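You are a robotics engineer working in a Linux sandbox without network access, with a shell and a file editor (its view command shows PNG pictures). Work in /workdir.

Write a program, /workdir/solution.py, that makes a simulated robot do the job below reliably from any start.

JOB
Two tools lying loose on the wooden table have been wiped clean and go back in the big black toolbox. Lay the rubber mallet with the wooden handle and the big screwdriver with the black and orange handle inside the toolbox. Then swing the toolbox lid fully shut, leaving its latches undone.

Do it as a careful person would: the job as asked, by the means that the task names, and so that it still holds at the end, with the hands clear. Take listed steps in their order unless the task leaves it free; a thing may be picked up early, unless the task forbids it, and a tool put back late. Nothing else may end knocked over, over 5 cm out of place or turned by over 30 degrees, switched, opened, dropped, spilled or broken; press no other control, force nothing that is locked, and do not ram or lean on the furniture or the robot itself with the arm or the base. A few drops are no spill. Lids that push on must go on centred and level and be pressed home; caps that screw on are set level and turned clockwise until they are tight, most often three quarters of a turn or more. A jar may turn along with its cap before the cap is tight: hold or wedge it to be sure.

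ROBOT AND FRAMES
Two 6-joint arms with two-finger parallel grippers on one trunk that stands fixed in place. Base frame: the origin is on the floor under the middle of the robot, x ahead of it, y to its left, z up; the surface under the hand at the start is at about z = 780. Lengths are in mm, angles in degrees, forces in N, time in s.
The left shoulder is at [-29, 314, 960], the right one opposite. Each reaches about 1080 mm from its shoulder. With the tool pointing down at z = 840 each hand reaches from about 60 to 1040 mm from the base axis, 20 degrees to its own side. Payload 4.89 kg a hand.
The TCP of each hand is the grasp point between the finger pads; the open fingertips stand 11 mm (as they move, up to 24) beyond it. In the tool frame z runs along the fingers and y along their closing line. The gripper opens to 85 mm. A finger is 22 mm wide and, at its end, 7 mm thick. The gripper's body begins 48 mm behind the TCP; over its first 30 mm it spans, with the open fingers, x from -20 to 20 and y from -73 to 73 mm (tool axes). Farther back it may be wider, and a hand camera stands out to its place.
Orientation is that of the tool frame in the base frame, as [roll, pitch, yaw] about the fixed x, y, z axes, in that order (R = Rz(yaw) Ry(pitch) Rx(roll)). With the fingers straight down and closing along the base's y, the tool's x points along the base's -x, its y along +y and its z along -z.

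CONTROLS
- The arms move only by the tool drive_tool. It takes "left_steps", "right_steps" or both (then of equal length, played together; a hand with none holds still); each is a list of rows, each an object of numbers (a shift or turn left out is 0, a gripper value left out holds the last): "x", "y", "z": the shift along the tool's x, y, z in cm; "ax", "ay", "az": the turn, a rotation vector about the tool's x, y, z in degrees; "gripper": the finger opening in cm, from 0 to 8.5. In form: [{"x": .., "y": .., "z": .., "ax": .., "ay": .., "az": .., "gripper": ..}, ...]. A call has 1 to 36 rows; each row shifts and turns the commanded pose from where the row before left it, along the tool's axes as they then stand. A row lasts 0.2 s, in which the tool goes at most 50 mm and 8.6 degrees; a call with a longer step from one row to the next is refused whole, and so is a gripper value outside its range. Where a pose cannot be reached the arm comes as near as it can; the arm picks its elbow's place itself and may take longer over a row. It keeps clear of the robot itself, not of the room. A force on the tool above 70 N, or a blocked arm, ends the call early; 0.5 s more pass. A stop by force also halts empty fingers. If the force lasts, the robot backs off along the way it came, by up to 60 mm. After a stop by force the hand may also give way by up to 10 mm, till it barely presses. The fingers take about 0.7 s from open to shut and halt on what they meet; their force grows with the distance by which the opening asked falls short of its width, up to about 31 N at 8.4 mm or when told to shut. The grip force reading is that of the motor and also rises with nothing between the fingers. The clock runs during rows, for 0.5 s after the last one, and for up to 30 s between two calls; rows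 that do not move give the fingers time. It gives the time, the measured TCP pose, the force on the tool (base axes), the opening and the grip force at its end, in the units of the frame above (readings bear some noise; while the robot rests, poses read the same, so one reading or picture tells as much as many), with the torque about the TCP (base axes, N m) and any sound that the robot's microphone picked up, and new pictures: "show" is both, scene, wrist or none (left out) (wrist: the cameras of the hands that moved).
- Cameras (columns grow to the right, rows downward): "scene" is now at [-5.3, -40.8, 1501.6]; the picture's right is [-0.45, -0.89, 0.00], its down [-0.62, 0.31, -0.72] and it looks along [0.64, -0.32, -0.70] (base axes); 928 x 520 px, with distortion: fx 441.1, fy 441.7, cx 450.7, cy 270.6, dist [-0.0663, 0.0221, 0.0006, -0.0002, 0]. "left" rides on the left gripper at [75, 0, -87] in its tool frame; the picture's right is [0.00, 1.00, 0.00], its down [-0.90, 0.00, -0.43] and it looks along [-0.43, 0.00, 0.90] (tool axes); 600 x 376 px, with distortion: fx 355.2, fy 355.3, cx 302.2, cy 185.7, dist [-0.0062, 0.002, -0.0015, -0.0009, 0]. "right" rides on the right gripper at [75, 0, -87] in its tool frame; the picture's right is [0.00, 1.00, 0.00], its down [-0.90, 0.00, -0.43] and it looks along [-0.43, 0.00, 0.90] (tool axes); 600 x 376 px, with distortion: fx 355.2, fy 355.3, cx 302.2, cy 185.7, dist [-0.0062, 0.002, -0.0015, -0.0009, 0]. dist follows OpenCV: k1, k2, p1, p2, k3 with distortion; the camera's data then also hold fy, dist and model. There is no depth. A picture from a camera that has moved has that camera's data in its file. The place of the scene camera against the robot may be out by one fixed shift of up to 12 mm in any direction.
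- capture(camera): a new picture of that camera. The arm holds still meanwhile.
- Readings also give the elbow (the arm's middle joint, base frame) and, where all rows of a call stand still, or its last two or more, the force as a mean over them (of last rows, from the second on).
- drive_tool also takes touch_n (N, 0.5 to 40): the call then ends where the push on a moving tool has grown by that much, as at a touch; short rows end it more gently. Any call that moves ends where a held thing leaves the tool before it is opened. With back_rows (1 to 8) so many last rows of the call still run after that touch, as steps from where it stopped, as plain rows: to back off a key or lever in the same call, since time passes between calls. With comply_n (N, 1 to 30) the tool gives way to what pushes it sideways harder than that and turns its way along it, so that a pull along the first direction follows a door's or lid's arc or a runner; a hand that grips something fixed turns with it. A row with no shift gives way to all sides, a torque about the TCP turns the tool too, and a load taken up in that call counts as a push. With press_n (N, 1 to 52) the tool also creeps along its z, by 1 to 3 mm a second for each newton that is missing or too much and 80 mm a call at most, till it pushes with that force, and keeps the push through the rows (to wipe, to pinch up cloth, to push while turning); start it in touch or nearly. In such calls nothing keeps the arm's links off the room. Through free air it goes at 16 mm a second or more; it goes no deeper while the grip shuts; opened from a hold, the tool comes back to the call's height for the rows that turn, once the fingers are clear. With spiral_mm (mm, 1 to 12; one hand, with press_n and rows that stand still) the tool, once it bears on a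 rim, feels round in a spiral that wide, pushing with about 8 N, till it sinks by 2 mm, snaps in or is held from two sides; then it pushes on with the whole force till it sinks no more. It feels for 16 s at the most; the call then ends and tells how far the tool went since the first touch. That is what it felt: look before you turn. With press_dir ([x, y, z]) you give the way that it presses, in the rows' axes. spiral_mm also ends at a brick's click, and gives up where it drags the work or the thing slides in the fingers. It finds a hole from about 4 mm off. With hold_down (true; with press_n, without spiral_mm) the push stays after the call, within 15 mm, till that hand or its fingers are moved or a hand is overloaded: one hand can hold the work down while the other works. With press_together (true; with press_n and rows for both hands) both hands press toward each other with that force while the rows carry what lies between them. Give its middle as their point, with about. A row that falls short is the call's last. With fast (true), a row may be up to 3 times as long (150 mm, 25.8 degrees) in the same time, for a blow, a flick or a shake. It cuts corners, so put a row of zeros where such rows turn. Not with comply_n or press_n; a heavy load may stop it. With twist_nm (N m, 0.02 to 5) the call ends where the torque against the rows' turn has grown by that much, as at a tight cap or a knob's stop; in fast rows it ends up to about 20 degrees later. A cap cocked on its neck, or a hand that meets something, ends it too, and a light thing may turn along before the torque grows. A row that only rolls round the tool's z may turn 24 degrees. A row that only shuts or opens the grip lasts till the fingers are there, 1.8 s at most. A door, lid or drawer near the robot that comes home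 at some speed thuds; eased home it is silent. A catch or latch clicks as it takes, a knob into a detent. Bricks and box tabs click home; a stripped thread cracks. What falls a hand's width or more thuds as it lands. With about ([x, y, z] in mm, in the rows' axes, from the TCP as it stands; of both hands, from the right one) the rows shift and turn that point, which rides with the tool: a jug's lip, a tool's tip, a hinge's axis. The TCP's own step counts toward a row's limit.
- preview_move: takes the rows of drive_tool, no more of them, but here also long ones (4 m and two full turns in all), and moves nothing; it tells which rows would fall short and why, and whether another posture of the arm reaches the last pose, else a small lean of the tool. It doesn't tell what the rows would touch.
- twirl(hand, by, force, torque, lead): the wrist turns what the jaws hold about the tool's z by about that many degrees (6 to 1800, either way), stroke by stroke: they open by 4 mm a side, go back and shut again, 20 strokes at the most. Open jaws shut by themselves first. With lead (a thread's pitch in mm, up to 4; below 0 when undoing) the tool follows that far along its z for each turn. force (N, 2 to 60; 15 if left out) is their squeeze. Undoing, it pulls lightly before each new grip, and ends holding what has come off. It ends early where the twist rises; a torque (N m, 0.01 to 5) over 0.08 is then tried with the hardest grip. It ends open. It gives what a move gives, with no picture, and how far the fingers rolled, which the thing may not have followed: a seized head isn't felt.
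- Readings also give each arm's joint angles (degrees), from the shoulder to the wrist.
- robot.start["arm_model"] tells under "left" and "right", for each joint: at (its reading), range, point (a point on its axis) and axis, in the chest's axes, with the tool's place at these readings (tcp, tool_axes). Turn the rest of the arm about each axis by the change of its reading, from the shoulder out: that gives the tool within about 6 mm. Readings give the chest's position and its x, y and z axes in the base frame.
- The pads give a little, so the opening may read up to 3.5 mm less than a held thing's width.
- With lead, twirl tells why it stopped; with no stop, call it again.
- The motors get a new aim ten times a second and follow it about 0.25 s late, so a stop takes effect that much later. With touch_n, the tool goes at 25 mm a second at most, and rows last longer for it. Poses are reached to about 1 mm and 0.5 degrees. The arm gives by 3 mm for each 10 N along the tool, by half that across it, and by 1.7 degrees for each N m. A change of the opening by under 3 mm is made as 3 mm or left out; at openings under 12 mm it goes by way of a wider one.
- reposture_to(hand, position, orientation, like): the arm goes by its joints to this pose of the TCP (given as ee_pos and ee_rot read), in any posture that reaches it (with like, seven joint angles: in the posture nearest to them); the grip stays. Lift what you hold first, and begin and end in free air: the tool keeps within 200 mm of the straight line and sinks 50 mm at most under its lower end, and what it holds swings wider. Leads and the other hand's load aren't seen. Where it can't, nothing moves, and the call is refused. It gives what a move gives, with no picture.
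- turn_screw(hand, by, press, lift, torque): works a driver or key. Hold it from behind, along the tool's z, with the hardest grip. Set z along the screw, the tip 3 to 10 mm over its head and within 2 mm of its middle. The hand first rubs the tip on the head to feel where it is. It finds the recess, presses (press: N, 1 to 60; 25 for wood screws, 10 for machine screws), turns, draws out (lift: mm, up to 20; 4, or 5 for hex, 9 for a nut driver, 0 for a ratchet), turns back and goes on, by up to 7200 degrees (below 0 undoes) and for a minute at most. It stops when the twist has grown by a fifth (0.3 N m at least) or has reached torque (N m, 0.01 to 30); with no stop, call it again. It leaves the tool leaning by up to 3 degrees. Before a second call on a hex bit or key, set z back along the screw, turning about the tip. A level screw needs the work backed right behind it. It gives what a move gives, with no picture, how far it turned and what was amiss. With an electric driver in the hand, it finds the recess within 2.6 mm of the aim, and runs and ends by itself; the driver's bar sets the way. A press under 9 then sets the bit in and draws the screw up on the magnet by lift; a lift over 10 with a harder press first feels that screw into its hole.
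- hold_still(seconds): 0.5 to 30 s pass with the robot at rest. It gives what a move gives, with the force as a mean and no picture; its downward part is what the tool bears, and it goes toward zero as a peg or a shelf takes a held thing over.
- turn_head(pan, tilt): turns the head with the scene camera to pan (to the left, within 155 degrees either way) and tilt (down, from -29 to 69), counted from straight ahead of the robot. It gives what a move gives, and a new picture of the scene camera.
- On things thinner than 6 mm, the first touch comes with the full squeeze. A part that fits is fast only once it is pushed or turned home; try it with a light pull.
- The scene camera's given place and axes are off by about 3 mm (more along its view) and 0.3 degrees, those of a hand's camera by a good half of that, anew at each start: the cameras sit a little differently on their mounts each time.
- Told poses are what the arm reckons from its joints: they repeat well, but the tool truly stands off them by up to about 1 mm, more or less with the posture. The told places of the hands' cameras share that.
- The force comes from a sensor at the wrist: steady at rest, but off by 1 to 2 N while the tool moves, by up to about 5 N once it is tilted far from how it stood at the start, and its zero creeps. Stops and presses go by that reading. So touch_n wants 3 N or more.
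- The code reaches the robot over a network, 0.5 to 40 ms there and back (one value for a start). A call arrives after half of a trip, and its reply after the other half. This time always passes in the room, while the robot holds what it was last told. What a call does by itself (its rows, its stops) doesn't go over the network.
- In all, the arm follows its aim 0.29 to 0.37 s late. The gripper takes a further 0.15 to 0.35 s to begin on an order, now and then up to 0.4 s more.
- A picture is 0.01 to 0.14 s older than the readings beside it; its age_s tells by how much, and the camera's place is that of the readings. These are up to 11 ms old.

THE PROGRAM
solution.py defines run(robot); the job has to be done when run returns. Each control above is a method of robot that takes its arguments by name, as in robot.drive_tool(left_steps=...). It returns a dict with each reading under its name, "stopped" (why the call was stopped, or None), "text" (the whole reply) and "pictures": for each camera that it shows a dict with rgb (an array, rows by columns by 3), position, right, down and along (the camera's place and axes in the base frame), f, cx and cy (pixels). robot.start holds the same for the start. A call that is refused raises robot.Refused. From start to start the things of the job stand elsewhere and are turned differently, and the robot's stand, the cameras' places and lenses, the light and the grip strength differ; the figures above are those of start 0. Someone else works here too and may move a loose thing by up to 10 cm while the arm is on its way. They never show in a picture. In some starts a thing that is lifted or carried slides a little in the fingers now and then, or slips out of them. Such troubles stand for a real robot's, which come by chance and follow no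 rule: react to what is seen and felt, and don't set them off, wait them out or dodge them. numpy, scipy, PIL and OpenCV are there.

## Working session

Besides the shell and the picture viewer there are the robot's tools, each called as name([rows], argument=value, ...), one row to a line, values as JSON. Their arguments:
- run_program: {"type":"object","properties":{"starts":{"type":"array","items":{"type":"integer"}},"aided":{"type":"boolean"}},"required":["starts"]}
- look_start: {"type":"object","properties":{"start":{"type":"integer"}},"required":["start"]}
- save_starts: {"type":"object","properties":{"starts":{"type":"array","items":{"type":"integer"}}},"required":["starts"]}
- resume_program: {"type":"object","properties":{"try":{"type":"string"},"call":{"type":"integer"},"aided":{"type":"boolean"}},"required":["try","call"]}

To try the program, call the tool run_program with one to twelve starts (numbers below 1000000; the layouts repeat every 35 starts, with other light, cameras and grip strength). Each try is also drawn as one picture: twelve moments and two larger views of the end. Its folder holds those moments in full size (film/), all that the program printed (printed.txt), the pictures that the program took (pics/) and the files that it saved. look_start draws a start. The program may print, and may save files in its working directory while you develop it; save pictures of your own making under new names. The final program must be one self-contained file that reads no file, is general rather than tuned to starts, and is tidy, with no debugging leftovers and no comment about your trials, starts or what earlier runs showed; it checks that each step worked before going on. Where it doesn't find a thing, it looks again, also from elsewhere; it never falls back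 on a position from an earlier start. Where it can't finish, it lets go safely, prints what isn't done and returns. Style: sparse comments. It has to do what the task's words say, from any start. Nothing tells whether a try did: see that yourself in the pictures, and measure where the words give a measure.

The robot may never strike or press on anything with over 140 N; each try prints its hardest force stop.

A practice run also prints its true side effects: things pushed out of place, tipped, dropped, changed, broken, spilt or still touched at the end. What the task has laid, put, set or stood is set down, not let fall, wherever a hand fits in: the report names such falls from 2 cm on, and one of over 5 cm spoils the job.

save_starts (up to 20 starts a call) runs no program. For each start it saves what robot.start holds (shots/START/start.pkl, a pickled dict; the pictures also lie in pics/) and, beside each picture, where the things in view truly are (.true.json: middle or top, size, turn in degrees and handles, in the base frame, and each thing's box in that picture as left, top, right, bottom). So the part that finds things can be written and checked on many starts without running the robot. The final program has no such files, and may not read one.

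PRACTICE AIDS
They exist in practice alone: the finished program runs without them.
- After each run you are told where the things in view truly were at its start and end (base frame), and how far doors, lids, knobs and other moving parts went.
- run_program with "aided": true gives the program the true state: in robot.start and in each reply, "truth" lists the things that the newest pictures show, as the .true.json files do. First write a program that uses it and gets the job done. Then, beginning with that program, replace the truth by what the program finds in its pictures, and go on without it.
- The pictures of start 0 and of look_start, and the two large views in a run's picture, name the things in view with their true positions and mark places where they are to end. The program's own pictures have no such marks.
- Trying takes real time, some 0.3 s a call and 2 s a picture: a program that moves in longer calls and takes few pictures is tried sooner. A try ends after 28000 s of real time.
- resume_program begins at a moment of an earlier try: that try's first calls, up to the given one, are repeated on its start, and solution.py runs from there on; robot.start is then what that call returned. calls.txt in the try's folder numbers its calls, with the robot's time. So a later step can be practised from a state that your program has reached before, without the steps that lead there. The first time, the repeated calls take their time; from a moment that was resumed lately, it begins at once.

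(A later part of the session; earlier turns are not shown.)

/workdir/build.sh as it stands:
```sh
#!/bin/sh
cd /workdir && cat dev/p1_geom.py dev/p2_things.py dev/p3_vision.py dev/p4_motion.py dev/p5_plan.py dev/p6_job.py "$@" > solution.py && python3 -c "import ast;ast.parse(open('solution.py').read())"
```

View /workdir/dev/v28.png

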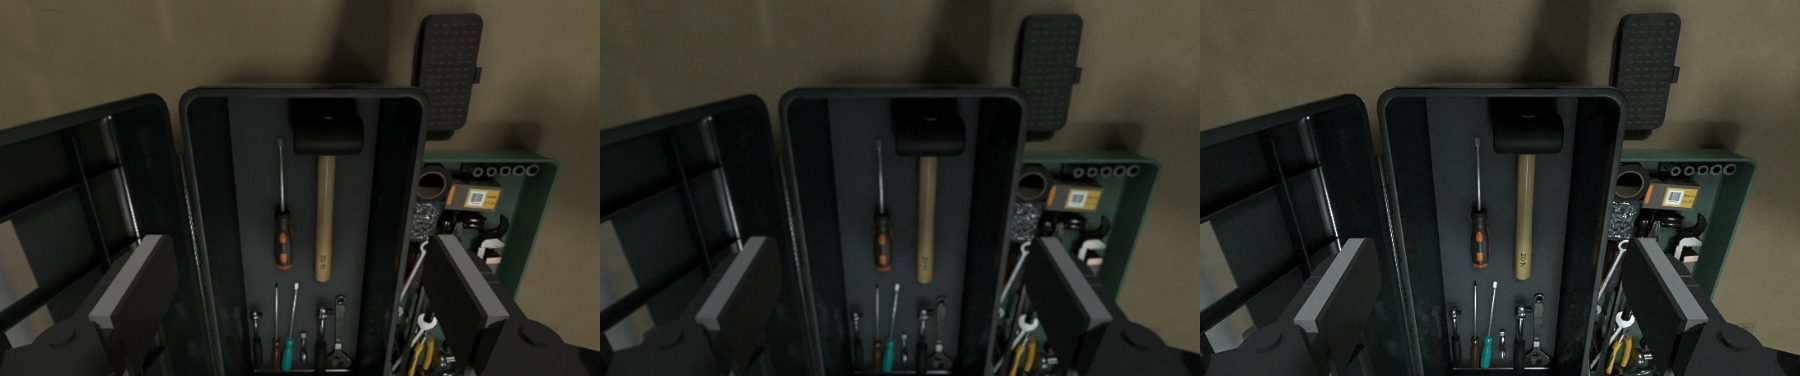

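```bash
cd /workdir && ./build.sh && md5sum solution.py && awk 'length>120' solution.py; python3 -m pyflakes solution.py 2>/dev/null; grep -c "_log\|pickle" solution.py; ls runs | sed 's/.*start//' | sort -nu | tr '\n' ' '; diff dev/clean_014.txt solution.py
```

```text
5e9ef919b747a218fa4c8ae8e8bf96d9  solution.py
0
0 1 2 3 4 5 6 7 8 9 10 11 12 13 14 15 16 17 18 19 20 21 22 23 24 25 26 27 28 29 30 31 35 36 37 38 39 40 41 42 43 44 45 46 63 70 71 72 73 74 75 76 77 78 79 80 81 82 83 84 85 98 214c214
< MALLET = Kind("mallet", grips=(82.0,), leans=(0, 12, -12, 24, 34), round_handle=False,
---
> MALLET = Kind("mallet", grips=(78.0, 72.0), leans=(0, 12, -12, 24, 34), round_handle=False,
624c624
< HOVER, OVER_RIM = 70.0, 205.0
---
> HOVER, OVER_RIM, OVER_LID = 70.0, 205.0, 460.0
704c704
<         """Poses from the pick to just above the place, entering the box over its near end."""
---
>         """Poses from the pick to just above the place: round the near end of the lid, or else over it."""
706,708c706,708
<         last = above(place, CLEAR)
<         if body.room(HAND, [above(pick, CLEAR), last], width, load, self.others) >= 0:
<             return [above(pick, CLEAR), last]
---
>         way_in = [above(place, OVER_RIM), above(place, CLEAR)]
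>         if body.room(HAND, [above(pick, CLEAR), way_in[1]], width, load, self.others) >= 0:
>             return [above(pick, CLEAR), way_in[1]]
710,711d709
<         end = above(place, OVER_RIM)
<         vias = [box.to_base([x, y, 0]) + Z * end[0][2] for x in (-450, -500, -550) for y in (30, 100, 170, -40)]
713c711
<         for back, lift in itertools.product((0, 70, 140), lifts):
---
>         for height, back, lift in itertools.product((110, OVER_LID), (0, 70, 140), lifts):
716,718c714,719
<             way = [above(pick, min(lift, CLEAR)), (p, R), (drawn, R), (drawn + Z * max(0, 110 - lift), R)]
<             if body.room(HAND, [pick] + way, width, load) >= need:
<                 route = body.route(HAND, way[-1], end, width, load, vias, headroom=70)
---
>             way_out = [above(pick, min(lift, CLEAR)), (p, R), (drawn, R), (drawn + Z * max(0, height - lift), R)]
>             end = above(place, max(height, OVER_RIM))
>             if (body.room(HAND, [pick] + way_out, width, load) >= need
>                     and body.room(HAND, [end, way_in[0]], width, load) >= 0):
>                 vias = box.to_base(grid((-450, -500, -550), (30, 100, 170, -40), [end[0][2]]))
>                 route = body.route(HAND, way_out[-1], end, width, load, vias, headroom=70)
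720c721
<                     return way + route + [last]
---
>                     return way_out + route + way_in
```

run_program(starts=[32,33,34,1003,1009,2016,3017,4010,5025,6011,7001,8000])

```text
start 32: the program ran to its end; ended at 148 s after 59 calls; force stops 0; side effects: none; picture: runs/018_start32/film.png
truly, at the start (base frame, mm): rubber mallet middle [465.0, -771.0, 802.0], turned 120.0 degrees; toolbox top [900.0, -446.0, 784.0], turned 90.0 degrees; black and orange flat screwdriver middle [519.0, -51.0, 792.0], turned -11.0 degrees; toolbox lid middle [900.0, -693.0, 1046.0], turned to 112.0 degrees (shut 0.0, open 112.0)
truly, at the end (base frame, mm): rubber mallet middle [782.0, -407.0, 806.0], turned -180.0 degrees; black and orange flat screwdriver middle [810.0, -482.0, 797.0], turned 0.0 degrees; toolbox lid middle [900.0, -445.0, 983.0], turned to -0.0 degrees (shut 0.0, open 112.0)
truly, parts that move: toolbox lid turns from 0 (shut) to 112 (open) degrees: 112 at the start, -0 to 112 on the way, -0 at the end; chair-end toolbox latch turns from 0 (shut) to 165 (open) degrees: 165 at the start, 165 to 165 on the way, 165 at the end; bit case lid turns from 0 (shut) to 100 (open) degrees: -0 at the start, -0 to -0 on the way, -0 at the end; bit case clasp turns from 0 (shut) to 85 (open) degrees: 0 at the start, 0 to 0 on the way, 0 at the end; carrying handle turns from 0 (shut) to 90 (open) degrees: -0 at the start, -0 to -0 on the way, -0 at the end
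Both tools lie in the toolbox and its lid is shut.

start 33: the program ran to its end; ended at 150 s after 59 calls; force stops 0; side effects: none; picture: runs/018_start33/film.png
truly, at the start (base frame, mm): rubber mallet middle [430.0, -599.0, 802.0], turned 90.0 degrees; toolbox top [950.0, -396.0, 784.0], turned 90.0 degrees; black and orange flat screwdriver middle [326.0, -185.0, 792.0], turned 172.0 degrees; toolbox lid middle [950.0, -643.0, 1046.0], turned to 112.0 degrees (shut 0.0, open 112.0)
truly, at the end (base frame, mm): rubber mallet middle [831.0, -358.0, 806.0], turned -180.0 degrees; black and orange flat screwdriver middle [839.0, -434.0, 797.0], turned -180.0 degrees; toolbox lid middle [950.0, -395.0, 983.0], turned to -0.0 degrees (shut 0.0, open 112.0)
truly, parts that move: toolbox lid turns from 0 (shut) to 112 (open) degrees: 112 at the start, -0 to 112 on the way, -0 at the end; chair-end toolbox latch turns from 0 (shut) to 165 (open) degrees: 165 at the start, 165 to 165 on the way, 165 at the end; bit case lid turns from 0 (shut) to 100 (open) degrees: -0 at the start, -0 to -0 on the way, -0 at the end; bit case clasp turns from 0 (shut) to 85 (open) degrees: 0 at the start, 0 to 0 on the way, 0 at the end; combination pliers arm turns from 0 (shut) to 38 (open) degrees: 0 at the start, 0 to 0 on the way, 0 at the end; front-end toolbox latch turns from 0 (shut) to 165 (open) degrees: 165 at the start, 165 to 165 on the way, 165 at the end; carrying handle turns from 0 (shut) to 90 (open) degrees: -0 at the start, -0 to -0 on the way, -0 at the end
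Both tools lie in the toolbox and its lid is shut.

start 34: the program ran to its end; ended at 150 s after 59 calls; force stops 0; side effects: none; picture: runs/018_start34/film.png
truly, at the start (base frame, mm): rubber mallet middle [380.0, -599.0, 802.0], turned 90.0 degrees; toolbox top [900.0, -396.0, 784.0], turned 90.0 degrees; black and orange flat screwdriver middle [390.0, -9.0, 792.0], turned 1.0 degrees; toolbox lid middle [900.0, -643.0, 1046.0], turned to 112.0 degrees (shut 0.0, open 112.0)
truly, at the end (base frame, mm): rubber mallet middle [781.0, -359.0, 806.0], turned -179.0 degrees; black and orange flat screwdriver middle [811.0, -434.0, 797.0], turned 0.0 degrees; toolbox lid middle [900.0, -395.0, 983.0], turned to -0.0 degrees (shut 0.0, open 112.0)
truly, parts that move: toolbox lid turns from 0 (shut) to 112 (open) degrees: 112 at the start, -0 to 112 on the way, -0 at the end; chair-end toolbox latch turns from 0 (shut) to 165 (open) degrees: 165 at the start, 165 to 165 on the way, 165 at the end; bit case lid turns from 0 (shut) to 100 (open) degrees: -0 at the start, -0 to -0 on the way, -0 at the end; bit case clasp turns from 0 (shut) to 85 (open) degrees: 0 at the start, 0 to 0 on the way, 0 at the end; carrying handle turns from 0 (shut) to 90 (open) degrees: -0 at the start, -0 to -0 on the way, -0 at the end
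Both tools lie in the toolbox and its lid is shut.

start 1003: the program ran to its end; ended at 148 s after 59 calls; force stops 0; side effects: none; picture: runs/018_start1003/film.png
truly, at the start (base frame, mm): rubber mallet middle [440.0, -453.0, 802.0], turned -82.0 degrees; toolbox top [900.0, -396.0, 784.0], turned 90.0 degrees; black and orange flat screwdriver middle [300.0, -67.0, 792.0], turned 53.0 degrees; toolbox lid middle [900.0, -643.0, 1046.0], turned to 112.0 degrees (shut 0.0, open 112.0)
truly, at the end (base frame, mm): rubber mallet middle [782.0, -363.0, 806.0], turned -180.0 degrees; black and orange flat screwdriver middle [811.0, -434.0, 797.0], turned 0.0 degrees; toolbox lid middle [900.0, -396.0, 983.0], turned to -0.0 degrees (shut 0.0, open 112.0)
truly, parts that move: toolbox lid turns from 0 (shut) to 112 (open) degrees: 112 at the start, -0 to 112 on the way, -0 at the end; chair-end toolbox latch turns from 0 (shut) to 165 (open) degrees: 165 at the start, 165 to 165 on the way, 165 at the end; bit case lid turns from 0 (shut) to 100 (open) degrees: -0 at the start, -0 to -0 on the way, -0 at the end; bit case clasp turns from 0 (shut) to 85 (open) degrees: 0 at the start, 0 to 0 on the way, 0 at the end; carrying handle turns from 0 (shut) to 90 (open) degrees: -0 at the start, -0 to -0 on the way, -0 at the end
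Both tools lie in the toolbox and its lid is shut.

start 1009: the program ran to its end; ended at 155 s after 60 calls; force stops 0; side effects: none; picture: runs/018_start1009/film.png
truly, at the start (base frame, mm): rubber mallet middle [482.0, -685.0, 802.0], turned 170.0 degrees; toolbox top [900.0, -446.0, 784.0], turned 90.0 degrees; black and orange flat screwdriver middle [330.0, -20.0, 792.0], turned 120.0 degrees; toolbox lid middle [900.0, -693.0, 1046.0], turned to 112.0 degrees (shut 0.0, open 112.0)
truly, at the end (base frame, mm): rubber mallet middle [780.0, -408.0, 806.0], turned -180.0 degrees; toolbox top [900.0, -446.0, 784.0], turned 90.0 degrees; black and orange flat screwdriver middle [788.0, -482.0, 797.0], turned -179.0 degrees; toolbox lid middle [900.0, -446.0, 983.0], turned to -0.0 degrees (shut 0.0, open 112.0)
truly, parts that move: toolbox lid turns from 0 (shut) to 112 (open) degrees: 112 at the start, -0 to 112 on the way, -0 at the end; chair-end toolbox latch turns from 0 (shut) to 165 (open) degrees: 165 at the start, 165 to 165 on the way, 165 at the end; bit case lid turns from 0 (shut) to 100 (open) degrees: -0 at the start, -0 to -0 on the way, -0 at the end; bit case clasp turns from 0 (shut) to 85 (open) degrees: 0 at the start, 0 to 0 on the way, 0 at the end; front-end toolbox latch turns from 0 (shut) to 165 (open) degrees: 165 at the start, 165 to 165 on the way, 165 at the end; combination pliers arm turns from 0 (shut) to 38 (open) degrees: 0 at the start, 0 to 0 on the way, 0 at the end; carrying handle turns from 0 (shut) to 90 (open) degrees: -0 at the start, -0 to -0 on the way, -0 at the end
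Both tools lie in the toolbox and its lid is shut.

start 2016: the program ran to its end; ended at 147 s after 60 calls; force stops 0; side effects: none; picture: runs/018_start2016/film.png
truly, at the start (base frame, mm): rubber mallet middle [438.0, -481.0, 802.0], turned 96.0 degrees; toolbox top [900.0, -446.0, 784.0], turned 90.0 degrees; black and orange flat screwdriver middle [384.0, 63.0, 792.0], turned 89.0 degrees; toolbox lid middle [900.0, -693.0, 1046.0], turned to 112.0 degrees (shut 0.0, open 112.0)
truly, at the end (base frame, mm): rubber mallet middle [783.0, -405.0, 806.0], turned 180.0 degrees; toolbox top [900.0, -445.0, 784.0], turned 90.0 degrees; black and orange flat screwdriver middle [800.0, -479.0, 797.0], turned -1.0 degrees; toolbox lid middle [900.0, -445.0, 983.0], turned to -0.0 degrees (shut 0.0, open 112.0)
truly, parts that move: toolbox lid turns from 0 (shut) to 112 (open) degrees: 112 at the start, -0 to 112 on the way, -0 at the end; chair-end toolbox latch turns from 0 (shut) to 165 (open) degrees: 165 at the start, 165 to 165 on the way, 165 at the end; bit case lid turns from 0 (shut) to 100 (open) degrees: -0 at the start, -0 to -0 on the way, -0 at the end; bit case clasp turns from 0 (shut) to 85 (open) degrees: 0 at the start, 0 to 0 on the way, 0 at the end; carrying handle turns from 0 (shut) to 90 (open) degrees: -0 at the start, -0 to -0 on the way, -0 at the end
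Both tools lie in the toolbox and its lid is shut.

start 3017: the program ran to its end; ended at 149 s after 59 calls; force stops 0; side effects: none; picture: runs/018_start3017/film.png
truly, at the start (base frame, mm): rubber mallet middle [380.0, -649.0, 802.0], turned 90.0 degrees; toolbox top [900.0, -446.0, 784.0], turned 90.0 degrees; black and orange flat screwdriver middle [302.0, -125.0, 792.0], turned 60.0 degrees; toolbox lid middle [900.0, -693.0, 1046.0], turned to 112.0 degrees (shut 0.0, open 112.0)
truly, at the end (base frame, mm): rubber mallet middle [781.0, -408.0, 806.0], turned -180.0 degrees; black and orange flat screwdriver middle [810.0, -484.0, 797.0], turned 0.0 degrees; toolbox lid middle [900.0, -446.0, 983.0], turned to -0.0 degrees (shut 0.0, open 112.0)
truly, parts that move: toolbox lid turns from 0 (shut) to 112 (open) degrees: 112 at the start, -0 to 112 on the way, -0 at the end; chair-end toolbox latch turns from 0 (shut) to 165 (open) degrees: 165 at the start, 165 to 165 on the way, 165 at the end; bit case lid turns from 0 (shut) to 100 (open) degrees: -0 at the start, -0 to -0 on the way, -0 at the end; bit case clasp turns from 0 (shut) to 85 (open) degrees: 0 at the start, 0 to 0 on the way, 0 at the end; carrying handle turns from 0 (shut) to 90 (open) degrees: -0 at the start, -0 to -0 on the way, -0 at the end
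Both tools lie in the toolbox and its lid is shut.

start 4010: the program ran to its end; ended at 153 s after 60 calls; force stops 0; side effects: none; picture: runs/018_start4010/film.png
truly, at the start (base frame, mm): rubber mallet middle [380.0, -599.0, 802.0], turned 90.0 degrees; toolbox top [900.0, -396.0, 784.0], turned 90.0 degrees; black and orange flat screwdriver middle [327.0, -114.0, 792.0], turned -146.0 degrees; toolbox lid middle [900.0, -643.0, 1046.0], turned to 112.0 degrees (shut 0.0, open 112.0)
truly, at the end (base frame, mm): rubber mallet middle [781.0, -360.0, 806.0], turned -180.0 degrees; black and orange flat screwdriver middle [789.0, -436.0, 797.0], turned 180.0 degrees; toolbox lid middle [900.0, -395.0, 983.0], turned to -0.0 degrees (shut 0.0, open 112.0)
truly, parts that move: toolbox lid turns from 0 (shut) to 112 (open) degrees: 112 at the start, -0 to 112 on the way, -0 at the end; chair-end toolbox latch turns from 0 (shut) to 165 (open) degrees: 165 at the start, 165 to 165 on the way, 165 at the end; bit case lid turns from 0 (shut) to 100 (open) degrees: -0 at the start, -0 to -0 on the way, -0 at the end; bit case clasp turns from 0 (shut) to 85 (open) degrees: 0 at the start, 0 to 0 on the way, 0 at the end; front-end toolbox latch turns from 0 (shut) to 165 (open) degrees: 165 at the start, 165 to 165 on the way, 165 at the end; combination pliers arm turns from 0 (shut) to 38 (open) degrees: 0 at the start, 0 to 0 on the way, 0 at the end; carrying handle turns from 0 (shut) to 90 (open) degrees: -0 at the start, -0 to -0 on the way, -0 at the end
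Both tools lie in the toolbox and its lid is shut.

start 5025: the program ran to its end; ended at 149 s after 59 calls; force stops 0; side effects: none; picture: runs/018_start5025/film.png
truly, at the start (base frame, mm): rubber mallet middle [380.0, -599.0, 802.0], turned 90.0 degrees; toolbox top [900.0, -396.0, 784.0], turned 90.0 degrees; black and orange flat screwdriver middle [327.0, -114.0, 792.0], turned -146.0 degrees; toolbox lid middle [900.0, -643.0, 1046.0], turned to 112.0 degrees (shut 0.0, open 112.0)
truly, at the end (base frame, mm): rubber mallet middle [782.0, -356.0, 806.0], turned 180.0 degrees; black and orange flat screwdriver middle [738.0, -432.0, 797.0], turned -180.0 degrees; toolbox lid middle [900.0, -396.0, 983.0], turned to -0.0 degrees (shut 0.0, open 112.0)
truly, parts that move: toolbox lid turns from 0 (shut) to 112 (open) degrees: 112 at the start, -0 to 112 on the way, -0 at the end; chair-end toolbox latch turns from 0 (shut) to 165 (open) degrees: 165 at the start, 165 to 165 on the way, 165 at the end; bit case lid turns from 0 (shut) to 100 (open) degrees: -0 at the start, -0 to -0 on the way, -0 at the end; bit case clasp turns from 0 (shut) to 85 (open) degrees: 0 at the start, 0 to 0 on the way, 0 at the end; combination pliers arm turns from 0 (shut) to 38 (open) degrees: 0 at the start, 0 to 0 on the way, 0 at the end; carrying handle turns from 0 (shut) to 90 (open) degrees: -0 at the start, -0 to -0 on the way, -0 at the end
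Both tools lie in the toolbox and its lid is shut.

start 6011: the program ran to its end; ended at 147 s after 59 calls; force stops 0; side effects: none; picture: runs/018_start6011/film.png
truly, at the start (base frame, mm): rubber mallet middle [380.0, -699.0, 802.0], turned 90.0 degrees; toolbox top [900.0, -496.0, 784.0], turned 90.0 degrees; black and orange flat screwdriver middle [335.0, -243.0, 792.0], turned -73.0 degrees; toolbox lid middle [900.0, -743.0, 1046.0], turned to 112.0 degrees (shut 0.0, open 112.0)
truly, at the end (base frame, mm): rubber mallet middle [782.0, -456.0, 806.0], turned -180.0 degrees; toolbox top [900.0, -495.0, 784.0], turned 90.0 degrees; black and orange flat screwdriver middle [801.0, -530.0, 797.0], turned -1.0 degrees; toolbox lid middle [900.0, -495.0, 983.0], turned to -0.0 degrees (shut 0.0, open 112.0)
truly, parts that move: toolbox lid turns from 0 (shut) to 112 (open) degrees: 112 at the start, -0 to 112 on the way, -0 at the end; chair-end toolbox latch turns from 0 (shut) to 165 (open) degrees: 165 at the start, 165 to 165 on the way, 165 at the end; bit case lid turns from 0 (shut) to 100 (open) degrees: -0 at the start, -0 to -0 on the way, -0 at the end; bit case clasp turns from 0 (shut) to 85 (open) degrees: 0 at the start, 0 to 0 on the way, 0 at the end; carrying handle turns from 0 (shut) to 90 (open) degrees: -0 at the start, -0 to -0 on the way, -0 at the end
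Both tools lie in the toolbox and its lid is shut.

start 7001: the program ran to its end; ended at 150 s after 59 calls; force stops 0; side effects: none; picture: runs/018_start7001/film.png
truly, at the start (base frame, mm): rubber mallet middle [380.0, -649.0, 802.0], turned 90.0 degrees; toolbox top [900.0, -446.0, 784.0], turned 90.0 degrees; black and orange flat screwdriver middle [307.0, -150.0, 792.0], turned 13.0 degrees; toolbox lid middle [900.0, -693.0, 1046.0], turned to 112.0 degrees (shut 0.0, open 112.0)
truly, at the end (base frame, mm): rubber mallet middle [780.0, -407.0, 806.0], turned -180.0 degrees; black and orange flat screwdriver middle [800.0, -482.0, 797.0], turned -1.0 degrees; toolbox lid middle [900.0, -445.0, 983.0], turned to -0.0 degrees (shut 0.0, open 112.0)
truly, parts that move: toolbox lid turns from 0 (shut) to 112 (open) degrees: 112 at the start, -0 to 112 on the way, -0 at the end; chair-end toolbox latch turns from 0 (shut) to 165 (open) degrees: 165 at the start, 165 to 165 on the way, 165 at the end; bit case lid turns from 0 (shut) to 100 (open) degrees: -0 at the start, -0 to -0 on the way, -0 at the end; bit case clasp turns from 0 (shut) to 85 (open) degrees: 0 at the start, 0 to 0 on the way, 0 at the end; carrying handle turns from 0 (shut) to 90 (open) degrees: -0 at the start, -0 to -0 on the way, -0 at the end
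Both tools lie in the toolbox and its lid is shut.

start 8000: the program ran to its end; ended at 150 s after 59 calls; force stops 0; side effects: none; picture: runs/018_start8000/film.png
truly, at the start (base frame, mm): rubber mallet middle [380.0, -599.0, 802.0], turned 90.0 degrees; toolbox top [900.0, -396.0, 784.0], turned 90.0 degrees; black and orange flat screwdriver middle [327.0, -114.0, 792.0], turned -146.0 degrees; toolbox lid middle [900.0, -643.0, 1046.0], turned to 112.0 degrees (shut 0.0, open 112.0)
truly, at the end (base frame, mm): rubber mallet middle [782.0, -358.0, 806.0], turned -180.0 degrees; black and orange flat screwdriver middle [787.0, -432.0, 797.0], turned -179.0 degrees; toolbox lid middle [900.0, -396.0, 983.0], turned to -0.0 degrees (shut 0.0, open 112.0)
truly, parts that move: toolbox lid turns from 0 (shut) to 112 (open) degrees: 112 at the start, -0 to 112 on the way, -0 at the end; chair-end toolbox latch turns from 0 (shut) to 165 (open) degrees: 165 at the start, 165 to 165 on the way, 165 at the end; bit case lid turns from 0 (shut) to 100 (open) degrees: -0 at the start, -0 to -0 on the way, -0 at the end; bit case clasp turns from 0 (shut) to 85 (open) degrees: 0 at the start, 0 to 0 on the way, 0 at the end; front-end toolbox latch turns from 0 (shut) to 165 (open) degrees: 165 at the start, 165 to 165 on the way, 165 at the end; combination pliers arm turns from 0 (shut) to 38 (open) degrees: 0 at the start, 0 to 0 on the way, 0 at the end; carrying handle turns from 0 (shut) to 90 (open) degrees: -0 at the start, -0 to -0 on the way, -0 at the end
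Both tools lie in the toolbox and its lid is shut.
```

run_program(starts=[3500,3537,3574,3613,3649,3685,3721,3757,3794,3830,3866,3902])

```text
start 3500: the program ran to its end; ended at 151 s after 59 calls; force stops 0; side effects: none; picture: runs/019_start3500/film.png
truly, at the start (base frame, mm): rubber mallet middle [430.0, -649.0, 802.0], turned 90.0 degrees; toolbox top [950.0, -446.0, 784.0], turned 90.0 degrees; black and orange flat screwdriver middle [385.0, 48.0, 792.0], turned -17.0 degrees; toolbox lid middle [950.0, -693.0, 1046.0], turned to 112.0 degrees (shut 0.0, open 112.0)
truly, at the end (base frame, mm): rubber mallet middle [831.0, -408.0, 806.0], turned -180.0 degrees; black and orange flat screwdriver middle [862.0, -482.0, 797.0], turned 0.0 degrees; toolbox lid middle [950.0, -445.0, 983.0], turned to -0.0 degrees (shut 0.0, open 112.0)
truly, parts that move: toolbox lid turns from 0 (shut) to 112 (open) degrees: 112 at the start, -0 to 112 on the way, -0 at the end; chair-end toolbox latch turns from 0 (shut) to 165 (open) degrees: 165 at the start, 165 to 165 on the way, 165 at the end; bit case lid turns from 0 (shut) to 100 (open) degrees: -0 at the start, -0 to -0 on the way, -0 at the end; bit case clasp turns from 0 (shut) to 85 (open) degrees: 0 at the start, 0 to 0 on the way, 0 at the end; carrying handle turns from 0 (shut) to 90 (open) degrees: -0 at the start, -0 to -0 on the way, -0 at the end
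Both tools lie in the toolbox and its lid is shut.

start 3537: the program ran to its end; ended at 151 s after 59 calls; force stops 0; side effects: none; picture: runs/019_start3537/film.png
truly, at the start (base frame, mm): rubber mallet middle [477.0, -766.0, 802.0], turned 136.0 degrees; toolbox top [900.0, -446.0, 784.0], turned 90.0 degrees; black and orange flat screwdriver middle [424.0, -68.0, 792.0], turned -80.0 degrees; toolbox lid middle [900.0, -693.0, 1046.0], turned to 112.0 degrees (shut 0.0, open 112.0)
truly, at the end (base frame, mm): rubber mallet middle [784.0, -408.0, 806.0], turned -180.0 degrees; toolbox top [900.0, -445.0, 784.0], turned 90.0 degrees; black and orange flat screwdriver middle [812.0, -482.0, 797.0], turned 0.0 degrees; toolbox lid middle [900.0, -445.0, 983.0], turned to -0.0 degrees (shut 0.0, open 112.0)
truly, parts that move: toolbox lid turns from 0 (shut) to 112 (open) degrees: 112 at the start, -0 to 112 on the way, -0 at the end; chair-end toolbox latch turns from 0 (shut) to 165 (open) degrees: 165 at the start, 165 to 165 on the way, 165 at the end; bit case lid turns from 0 (shut) to 100 (open) degrees: -0 at the start, -0 to -0 on the way, -0 at the end; bit case clasp turns from 0 (shut) to 85 (open) degrees: 0 at the start, 0 to 0 on the way, 0 at the end; carrying handle turns from 0 (shut) to 90 (open) degrees: -0 at the start, -0 to -0 on the way, -0 at the end
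Both tools lie in the toolbox and its lid is shut.

start 3574: the program ran to its end; ended at 153 s after 60 calls; force stops 0; side effects: none; picture: runs/019_start3574/film.png
truly, at the start (base frame, mm): rubber mallet middle [407.0, -698.0, 802.0], turned 81.0 degrees; toolbox top [900.0, -446.0, 784.0], turned 90.0 degrees; black and orange flat screwdriver middle [305.0, -148.0, 792.0], turned 151.0 degrees; toolbox lid middle [900.0, -693.0, 1046.0], turned to 112.0 degrees (shut 0.0, open 112.0)
truly, at the end (base frame, mm): rubber mallet middle [781.0, -405.0, 806.0], turned -180.0 degrees; toolbox top [900.0, -445.0, 784.0], turned 90.0 degrees; black and orange flat screwdriver middle [738.0, -481.0, 797.0], turned -179.0 degrees; toolbox lid middle [900.0, -445.0, 983.0], turned to -0.0 degrees (shut 0.0, open 112.0)
truly, parts that move: toolbox lid turns from 0 (shut) to 112 (open) degrees: 112 at the start, -0 to 112 on the way, -0 at the end; chair-end toolbox latch turns from 0 (shut) to 165 (open) degrees: 165 at the start, 165 to 165 on the way, 165 at the end; bit case lid turns from 0 (shut) to 100 (open) degrees: -0 at the start, -0 to -0 on the way, -0 at the end; bit case clasp turns from 0 (shut) to 85 (open) degrees: 0 at the start, 0 to 0 on the way, 0 at the end; combination pliers arm turns from 0 (shut) to 38 (open) degrees: 0 at the start, 0 to 0 on the way, 0 at the end; carrying handle turns from 0 (shut) to 90 (open) degrees: -0 at the start, -0 to -0 on the way, -0 at the end
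Both tools lie in the toolbox and its lid is shut.

start 3613: the program ran to its end; ended at 151 s after 59 calls; force stops 0; side effects: none; picture: runs/019_start3613/film.png
truly, at the start (base frame, mm): rubber mallet middle [380.0, -649.0, 802.0], turned 90.0 degrees; toolbox top [900.0, -446.0, 784.0], turned 90.0 degrees; black and orange flat screwdriver middle [269.0, -125.0, 792.0], turned -130.0 degrees; toolbox lid middle [900.0, -693.0, 1046.0], turned to 112.0 degrees (shut 0.0, open 112.0)
truly, at the end (base frame, mm): rubber mallet middle [782.0, -407.0, 806.0], turned 180.0 degrees; toolbox top [900.0, -445.0, 784.0], turned 90.0 degrees; black and orange flat screwdriver middle [776.0, -481.0, 797.0], turned -180.0 degrees; toolbox lid middle [900.0, -445.0, 983.0], turned to -0.0 degrees (shut 0.0, open 112.0)
truly, parts that move: toolbox lid turns from 0 (shut) to 112 (open) degrees: 112 at the start, -0 to 112 on the way, -0 at the end; chair-end toolbox latch turns from 0 (shut) to 165 (open) degrees: 165 at the start, 165 to 165 on the way, 165 at the end; bit case lid turns from 0 (shut) to 100 (open) degrees: -0 at the start, -0 to -0 on the way, -0 at the end; bit case clasp turns from 0 (shut) to 85 (open) degrees: 0 at the start, 0 to 0 on the way, 0 at the end; combination pliers arm turns from 0 (shut) to 38 (open) degrees: 0 at the start, 0 to 0 on the way, 0 at the end; front-end toolbox latch turns from 0 (shut) to 165 (open) degrees: 165 at the start, 165 to 165 on the way, 165 at the end; carrying handle turns from 0 (shut) to 90 (open) degrees: -0 at the start, -0 to -0 on the way, -0 at the end
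Both tools lie in the toolbox and its lid is shut.

start 3649: the program ran to its end; ended at 156 s after 60 calls; force stops 0; side effects: none; picture: runs/019_start3649/film.png
truly, at the start (base frame, mm): rubber mallet middle [380.0, -649.0, 802.0], turned 90.0 degrees; toolbox top [900.0, -446.0, 784.0], turned 90.0 degrees; black and orange flat screwdriver middle [250.0, -232.0, 792.0], turned -69.0 degrees; toolbox lid middle [900.0, -693.0, 1046.0], turned to 112.0 degrees (shut 0.0, open 112.0)
truly, at the end (base frame, mm): rubber mallet middle [781.0, -410.0, 806.0], turned -179.0 degrees; toolbox top [900.0, -445.0, 784.0], turned 90.0 degrees; black and orange flat screwdriver middle [811.0, -479.0, 797.0], turned -1.0 degrees; toolbox lid middle [900.0, -445.0, 983.0], turned to -0.0 degrees (shut 0.0, open 112.0)
truly, parts that move: toolbox lid turns from 0 (shut) to 112 (open) degrees: 112 at the start, -0 to 112 on the way, -0 at the end; chair-end toolbox latch turns from 0 (shut) to 165 (open) degrees: 165 at the start, 165 to 165 on the way, 165 at the end; bit case lid turns from 0 (shut) to 100 (open) degrees: -0 at the start, -0 to -0 on the way, -0 at the end; bit case clasp turns from 0 (shut) to 85 (open) degrees: 0 at the start, 0 to 0 on the way, 0 at the end; carrying handle turns from 0 (shut) to 90 (open) degrees: -0 at the start, -0 to -0 on the way, -0 at the end
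Both tools lie in the toolbox and its lid is shut.

start 3685: the program ran to its end; ended at 154 s after 61 calls; force stops 0; side effects: none; picture: runs/019_start3685/film.png
truly, at the start (base frame, mm): rubber mallet middle [457.0, -699.0, 802.0], turned 79.0 degrees; toolbox top [900.0, -446.0, 784.0], turned 90.0 degrees; black and orange flat screwdriver middle [358.0, 16.0, 792.0], turned -139.0 degrees; toolbox lid middle [900.0, -693.0, 1046.0], turned to 112.0 degrees (shut 0.0, open 112.0)
truly, at the end (base frame, mm): rubber mallet middle [782.0, -409.0, 806.0], turned -180.0 degrees; toolbox top [900.0, -445.0, 784.0], turned 90.0 degrees; black and orange flat screwdriver middle [790.0, -483.0, 797.0], turned -179.0 degrees; toolbox lid middle [900.0, -445.0, 983.0], turned to -0.0 degrees (shut 0.0, open 112.0)
truly, parts that move: toolbox lid turns from 0 (shut) to 112 (open) degrees: 112 at the start, -0 to 112 on the way, -0 at the end; chair-end toolbox latch turns from 0 (shut) to 165 (open) degrees: 165 at the start, 165 to 165 on the way, 165 at the end; bit case lid turns from 0 (shut) to 100 (open) degrees: -0 at the start, -0 to -0 on the way, -0 at the end; bit case clasp turns from 0 (shut) to 85 (open) degrees: 0 at the start, 0 to 0 on the way, 0 at the end; front-end toolbox latch turns from 0 (shut) to 165 (open) degrees: 165 at the start, 165 to 165 on the way, 165 at the end; combination pliers arm turns from 0 (shut) to 38 (open) degrees: 0 at the start, 0 to 0 on the way, 0 at the end; carrying handle turns from 0 (shut) to 90 (open) degrees: -0 at the start, -0 to -0 on the way, -0 at the end
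Both tools lie in the toolbox and its lid is shut.

start 3721: the program ran to its end; ended at 152 s after 59 calls; force stops 0; side effects: none; picture: runs/019_start3721/film.png
truly, at the start (base frame, mm): rubber mallet middle [572.0, -805.0, 802.0], turned 130.0 degrees; toolbox top [950.0, -496.0, 784.0], turned 90.0 degrees; black and orange flat screwdriver middle [457.0, -31.0, 792.0], turned 64.0 degrees; toolbox lid middle [950.0, -743.0, 1046.0], turned to 112.0 degrees (shut 0.0, open 112.0)
truly, at the end (base frame, mm): black and orange flat screwdriver middle [862.0, -530.0, 797.0], turned 0.0 degrees; toolbox lid middle [950.0, -495.0, 983.0], turned to -0.0 degrees (shut 0.0, open 112.0)
truly, parts that move: toolbox lid turns from 0 (shut) to 112 (open) degrees: 112 at the start, -0 to 112 on the way, -0 at the end; chair-end toolbox latch turns from 0 (shut) to 165 (open) degrees: 165 at the start, 165 to 165 on the way, 165 at the end; bit case lid turns from 0 (shut) to 100 (open) degrees: -0 at the start, -0 to -0 on the way, -0 at the end; bit case clasp turns from 0 (shut) to 85 (open) degrees: 0 at the start, 0 to 0 on the way, 0 at the end; carrying handle turns from 0 (shut) to 90 (open) degrees: -0 at the start, -0 to -0 on the way, -0 at the end
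Both tools lie in the toolbox and its lid is shut.

start 3757: the program ran to its end; ended at 168 s after 64 calls; force stops 0; side effects: none; picture: runs/019_start3757/film.png
truly, at the start (base frame, mm): rubber mallet middle [452.0, -707.0, 802.0], turned 80.0 degrees; toolbox top [900.0, -496.0, 784.0], turned 90.0 degrees; black and orange flat screwdriver middle [245.0, -331.0, 792.0], turned 77.0 degrees; toolbox lid middle [900.0, -743.0, 1046.0], turned to 112.0 degrees (shut 0.0, open 112.0)
truly, at the end (base frame, mm): rubber mallet middle [781.0, -457.0, 806.0], turned -180.0 degrees; toolbox top [900.0, -495.0, 784.0], turned 90.0 degrees; toolbox lid middle [900.0, -495.0, 983.0], turned to -0.0 degrees (shut 0.0, open 112.0)
truly, parts that move: toolbox lid turns from 0 (shut) to 112 (open) degrees: 112 at the start, -0 to 112 on the way, -0 at the end; chair-end toolbox latch turns from 0 (shut) to 165 (open) degrees: 165 at the start, 165 to 165 on the way, 165 at the end; bit case lid turns from 0 (shut) to 100 (open) degrees: -0 at the start, -0 to -0 on the way, -0 at the end; bit case clasp turns from 0 (shut) to 85 (open) degrees: 0 at the start, 0 to 0 on the way, 0 at the end; carrying handle turns from 0 (shut) to 90 (open) degrees: -0 at the start, -0 to -0 on the way, -0 at the end
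Both tools lie in the toolbox and its lid is shut.

start 3794: the program ran to its end; ended at 150 s after 59 calls; force stops 0; side effects: none; picture: runs/019_start3794/film.png
truly, at the start (base frame, mm): rubber mallet middle [380.0, -649.0, 802.0], turned 90.0 degrees; toolbox top [900.0, -446.0, 784.0], turned 90.0 degrees; black and orange flat screwdriver middle [379.0, 82.0, 792.0], turned -116.0 degrees; toolbox lid middle [900.0, -693.0, 1046.0], turned to 112.0 degrees (shut 0.0, open 112.0)
truly, at the end (base frame, mm): rubber mallet middle [781.0, -408.0, 806.0], turned -180.0 degrees; black and orange flat screwdriver middle [777.0, -482.0, 797.0], turned -180.0 degrees; toolbox lid middle [900.0, -445.0, 983.0], turned to -0.0 degrees (shut 0.0, open 112.0)
truly, parts that move: toolbox lid turns from 0 (shut) to 112 (open) degrees: 112 at the start, -0 to 112 on the way, -0 at the end; chair-end toolbox latch turns from 0 (shut) to 165 (open) degrees: 165 at the start, 165 to 165 on the way, 165 at the end; bit case lid turns from 0 (shut) to 100 (open) degrees: -0 at the start, -0 to -0 on the way, -0 at the end; bit case clasp turns from 0 (shut) to 85 (open) degrees: 0 at the start, 0 to 0 on the way, 0 at the end; combination pliers arm turns from 0 (shut) to 38 (open) degrees: 0 at the start, 0 to 0 on the way, 0 at the end; front-end toolbox latch turns from 0 (shut) to 165 (open) degrees: 165 at the start, 165 to 165 on the way, 165 at the end; carrying handle turns from 0 (shut) to 90 (open) degrees: -0 at the start, -0 to -0 on the way, -0 at the end
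Both tools lie in the toolbox and its lid is shut.

start 3830: the program ran to its end; ended at 150 s after 59 calls; force stops 0; side effects: none; picture: runs/019_start3830/film.png
truly, at the start (base frame, mm): rubber mallet middle [464.0, -585.0, 802.0], turned 102.0 degrees; toolbox top [900.0, -396.0, 784.0], turned 90.0 degrees; black and orange flat screwdriver middle [446.0, -37.0, 792.0], turned 1.0 degrees; toolbox lid middle [900.0, -643.0, 1046.0], turned to 112.0 degrees (shut 0.0, open 112.0)
truly, at the end (base frame, mm): rubber mallet middle [782.0, -355.0, 806.0], turned -180.0 degrees; black and orange flat screwdriver middle [801.0, -431.0, 797.0], turned 0.0 degrees; toolbox lid middle [900.0, -395.0, 983.0], turned to -0.0 degrees (shut 0.0, open 112.0)
truly, parts that move: toolbox lid turns from 0 (shut) to 112 (open) degrees: 112 at the start, -0 to 112 on the way, -0 at the end; chair-end toolbox latch turns from 0 (shut) to 165 (open) degrees: 165 at the start, 165 to 165 on the way, 165 at the end; bit case lid turns from 0 (shut) to 100 (open) degrees: -0 at the start, -0 to -0 on the way, -0 at the end; bit case clasp turns from 0 (shut) to 85 (open) degrees: 0 at the start, 0 to 0 on the way, 0 at the end; carrying handle turns from 0 (shut) to 90 (open) degrees: -0 at the start, -0 to -0 on the way, -0 at the end
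Both tools lie in the toolbox and its lid is shut.

start 3866: the program ran to its end; ended at 150 s after 59 calls; force stops 0; side effects: none; picture: runs/019_start3866/film.png
truly, at the start (base frame, mm): rubber mallet middle [380.0, -599.0, 802.0], turned 90.0 degrees; toolbox top [900.0, -396.0, 784.0], turned 90.0 degrees; black and orange flat screwdriver middle [416.0, 134.0, 792.0], turned 85.0 degrees; toolbox lid middle [900.0, -643.0, 1046.0], turned to 112.0 degrees (shut 0.0, open 112.0)
truly, at the end (base frame, mm): rubber mallet middle [782.0, -360.0, 806.0], turned -180.0 degrees; black and orange flat screwdriver middle [811.0, -433.0, 797.0], turned 0.0 degrees; toolbox lid middle [900.0, -396.0, 983.0], turned to -0.0 degrees (shut 0.0, open 112.0)
truly, parts that move: toolbox lid turns from 0 (shut) to 112 (open) degrees: 112 at the start, -0 to 112 on the way, -0 at the end; chair-end toolbox latch turns from 0 (shut) to 165 (open) degrees: 165 at the start, 165 to 165 on the way, 165 at the end; bit case lid turns from 0 (shut) to 100 (open) degrees: -0 at the start, -0 to -0 on the way, -0 at the end; bit case clasp turns from 0 (shut) to 85 (open) degrees: 0 at the start, 0 to 0 on the way, 0 at the end; carrying handle turns from 0 (shut) to 90 (open) degrees: -0 at the start, -0 to -0 on the way, -0 at the end
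Both tools lie in the toolbox and its lid is shut.

start 3902: the program ran to its end; ended at 154 s after 61 calls; force stops 0; side effects: none; picture: runs/019_start3902/film.png
truly, at the start (base frame, mm): rubber mallet middle [448.0, -715.0, 802.0], turned 82.0 degrees; toolbox top [950.0, -446.0, 784.0], turned 90.0 degrees; black and orange flat screwdriver middle [380.0, 38.0, 792.0], turned -177.0 degrees; toolbox lid middle [950.0, -693.0, 1046.0], turned to 112.0 degrees (shut 0.0, open 112.0)
truly, at the end (base frame, mm): rubber mallet middle [830.0, -413.0, 806.0], turned 180.0 degrees; black and orange flat screwdriver middle [836.0, -486.0, 797.0], turned 180.0 degrees; toolbox lid middle [950.0, -446.0, 983.0], turned to -0.0 degrees (shut 0.0, open 112.0)
truly, parts that move: toolbox lid turns from 0 (shut) to 112 (open) degrees: 112 at the start, -0 to 112 on the way, -0 at the end; chair-end toolbox latch turns from 0 (shut) to 165 (open) degrees: 165 at the start, 165 to 165 on the way, 165 at the end; bit case lid turns from 0 (shut) to 100 (open) degrees: -0 at the start, -0 to -0 on the way, -0 at the end; bit case clasp turns from 0 (shut) to 85 (open) degrees: 0 at the start, 0 to 0 on the way, 0 at the end; front-end toolbox latch turns from 0 (shut) to 165 (open) degrees: 165 at the start, 165 to 165 on the way, 165 at the end; combination pliers arm turns from 0 (shut) to 38 (open) degrees: 0 at the start, 0 to 0 on the way, 0 at the end; carrying handle turns from 0 (shut) to 90 (open) degrees: -0 at the start, -0 to -0 on the way, -0 at the end
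Both tools lie in the toolbox and its lid is shut.
```

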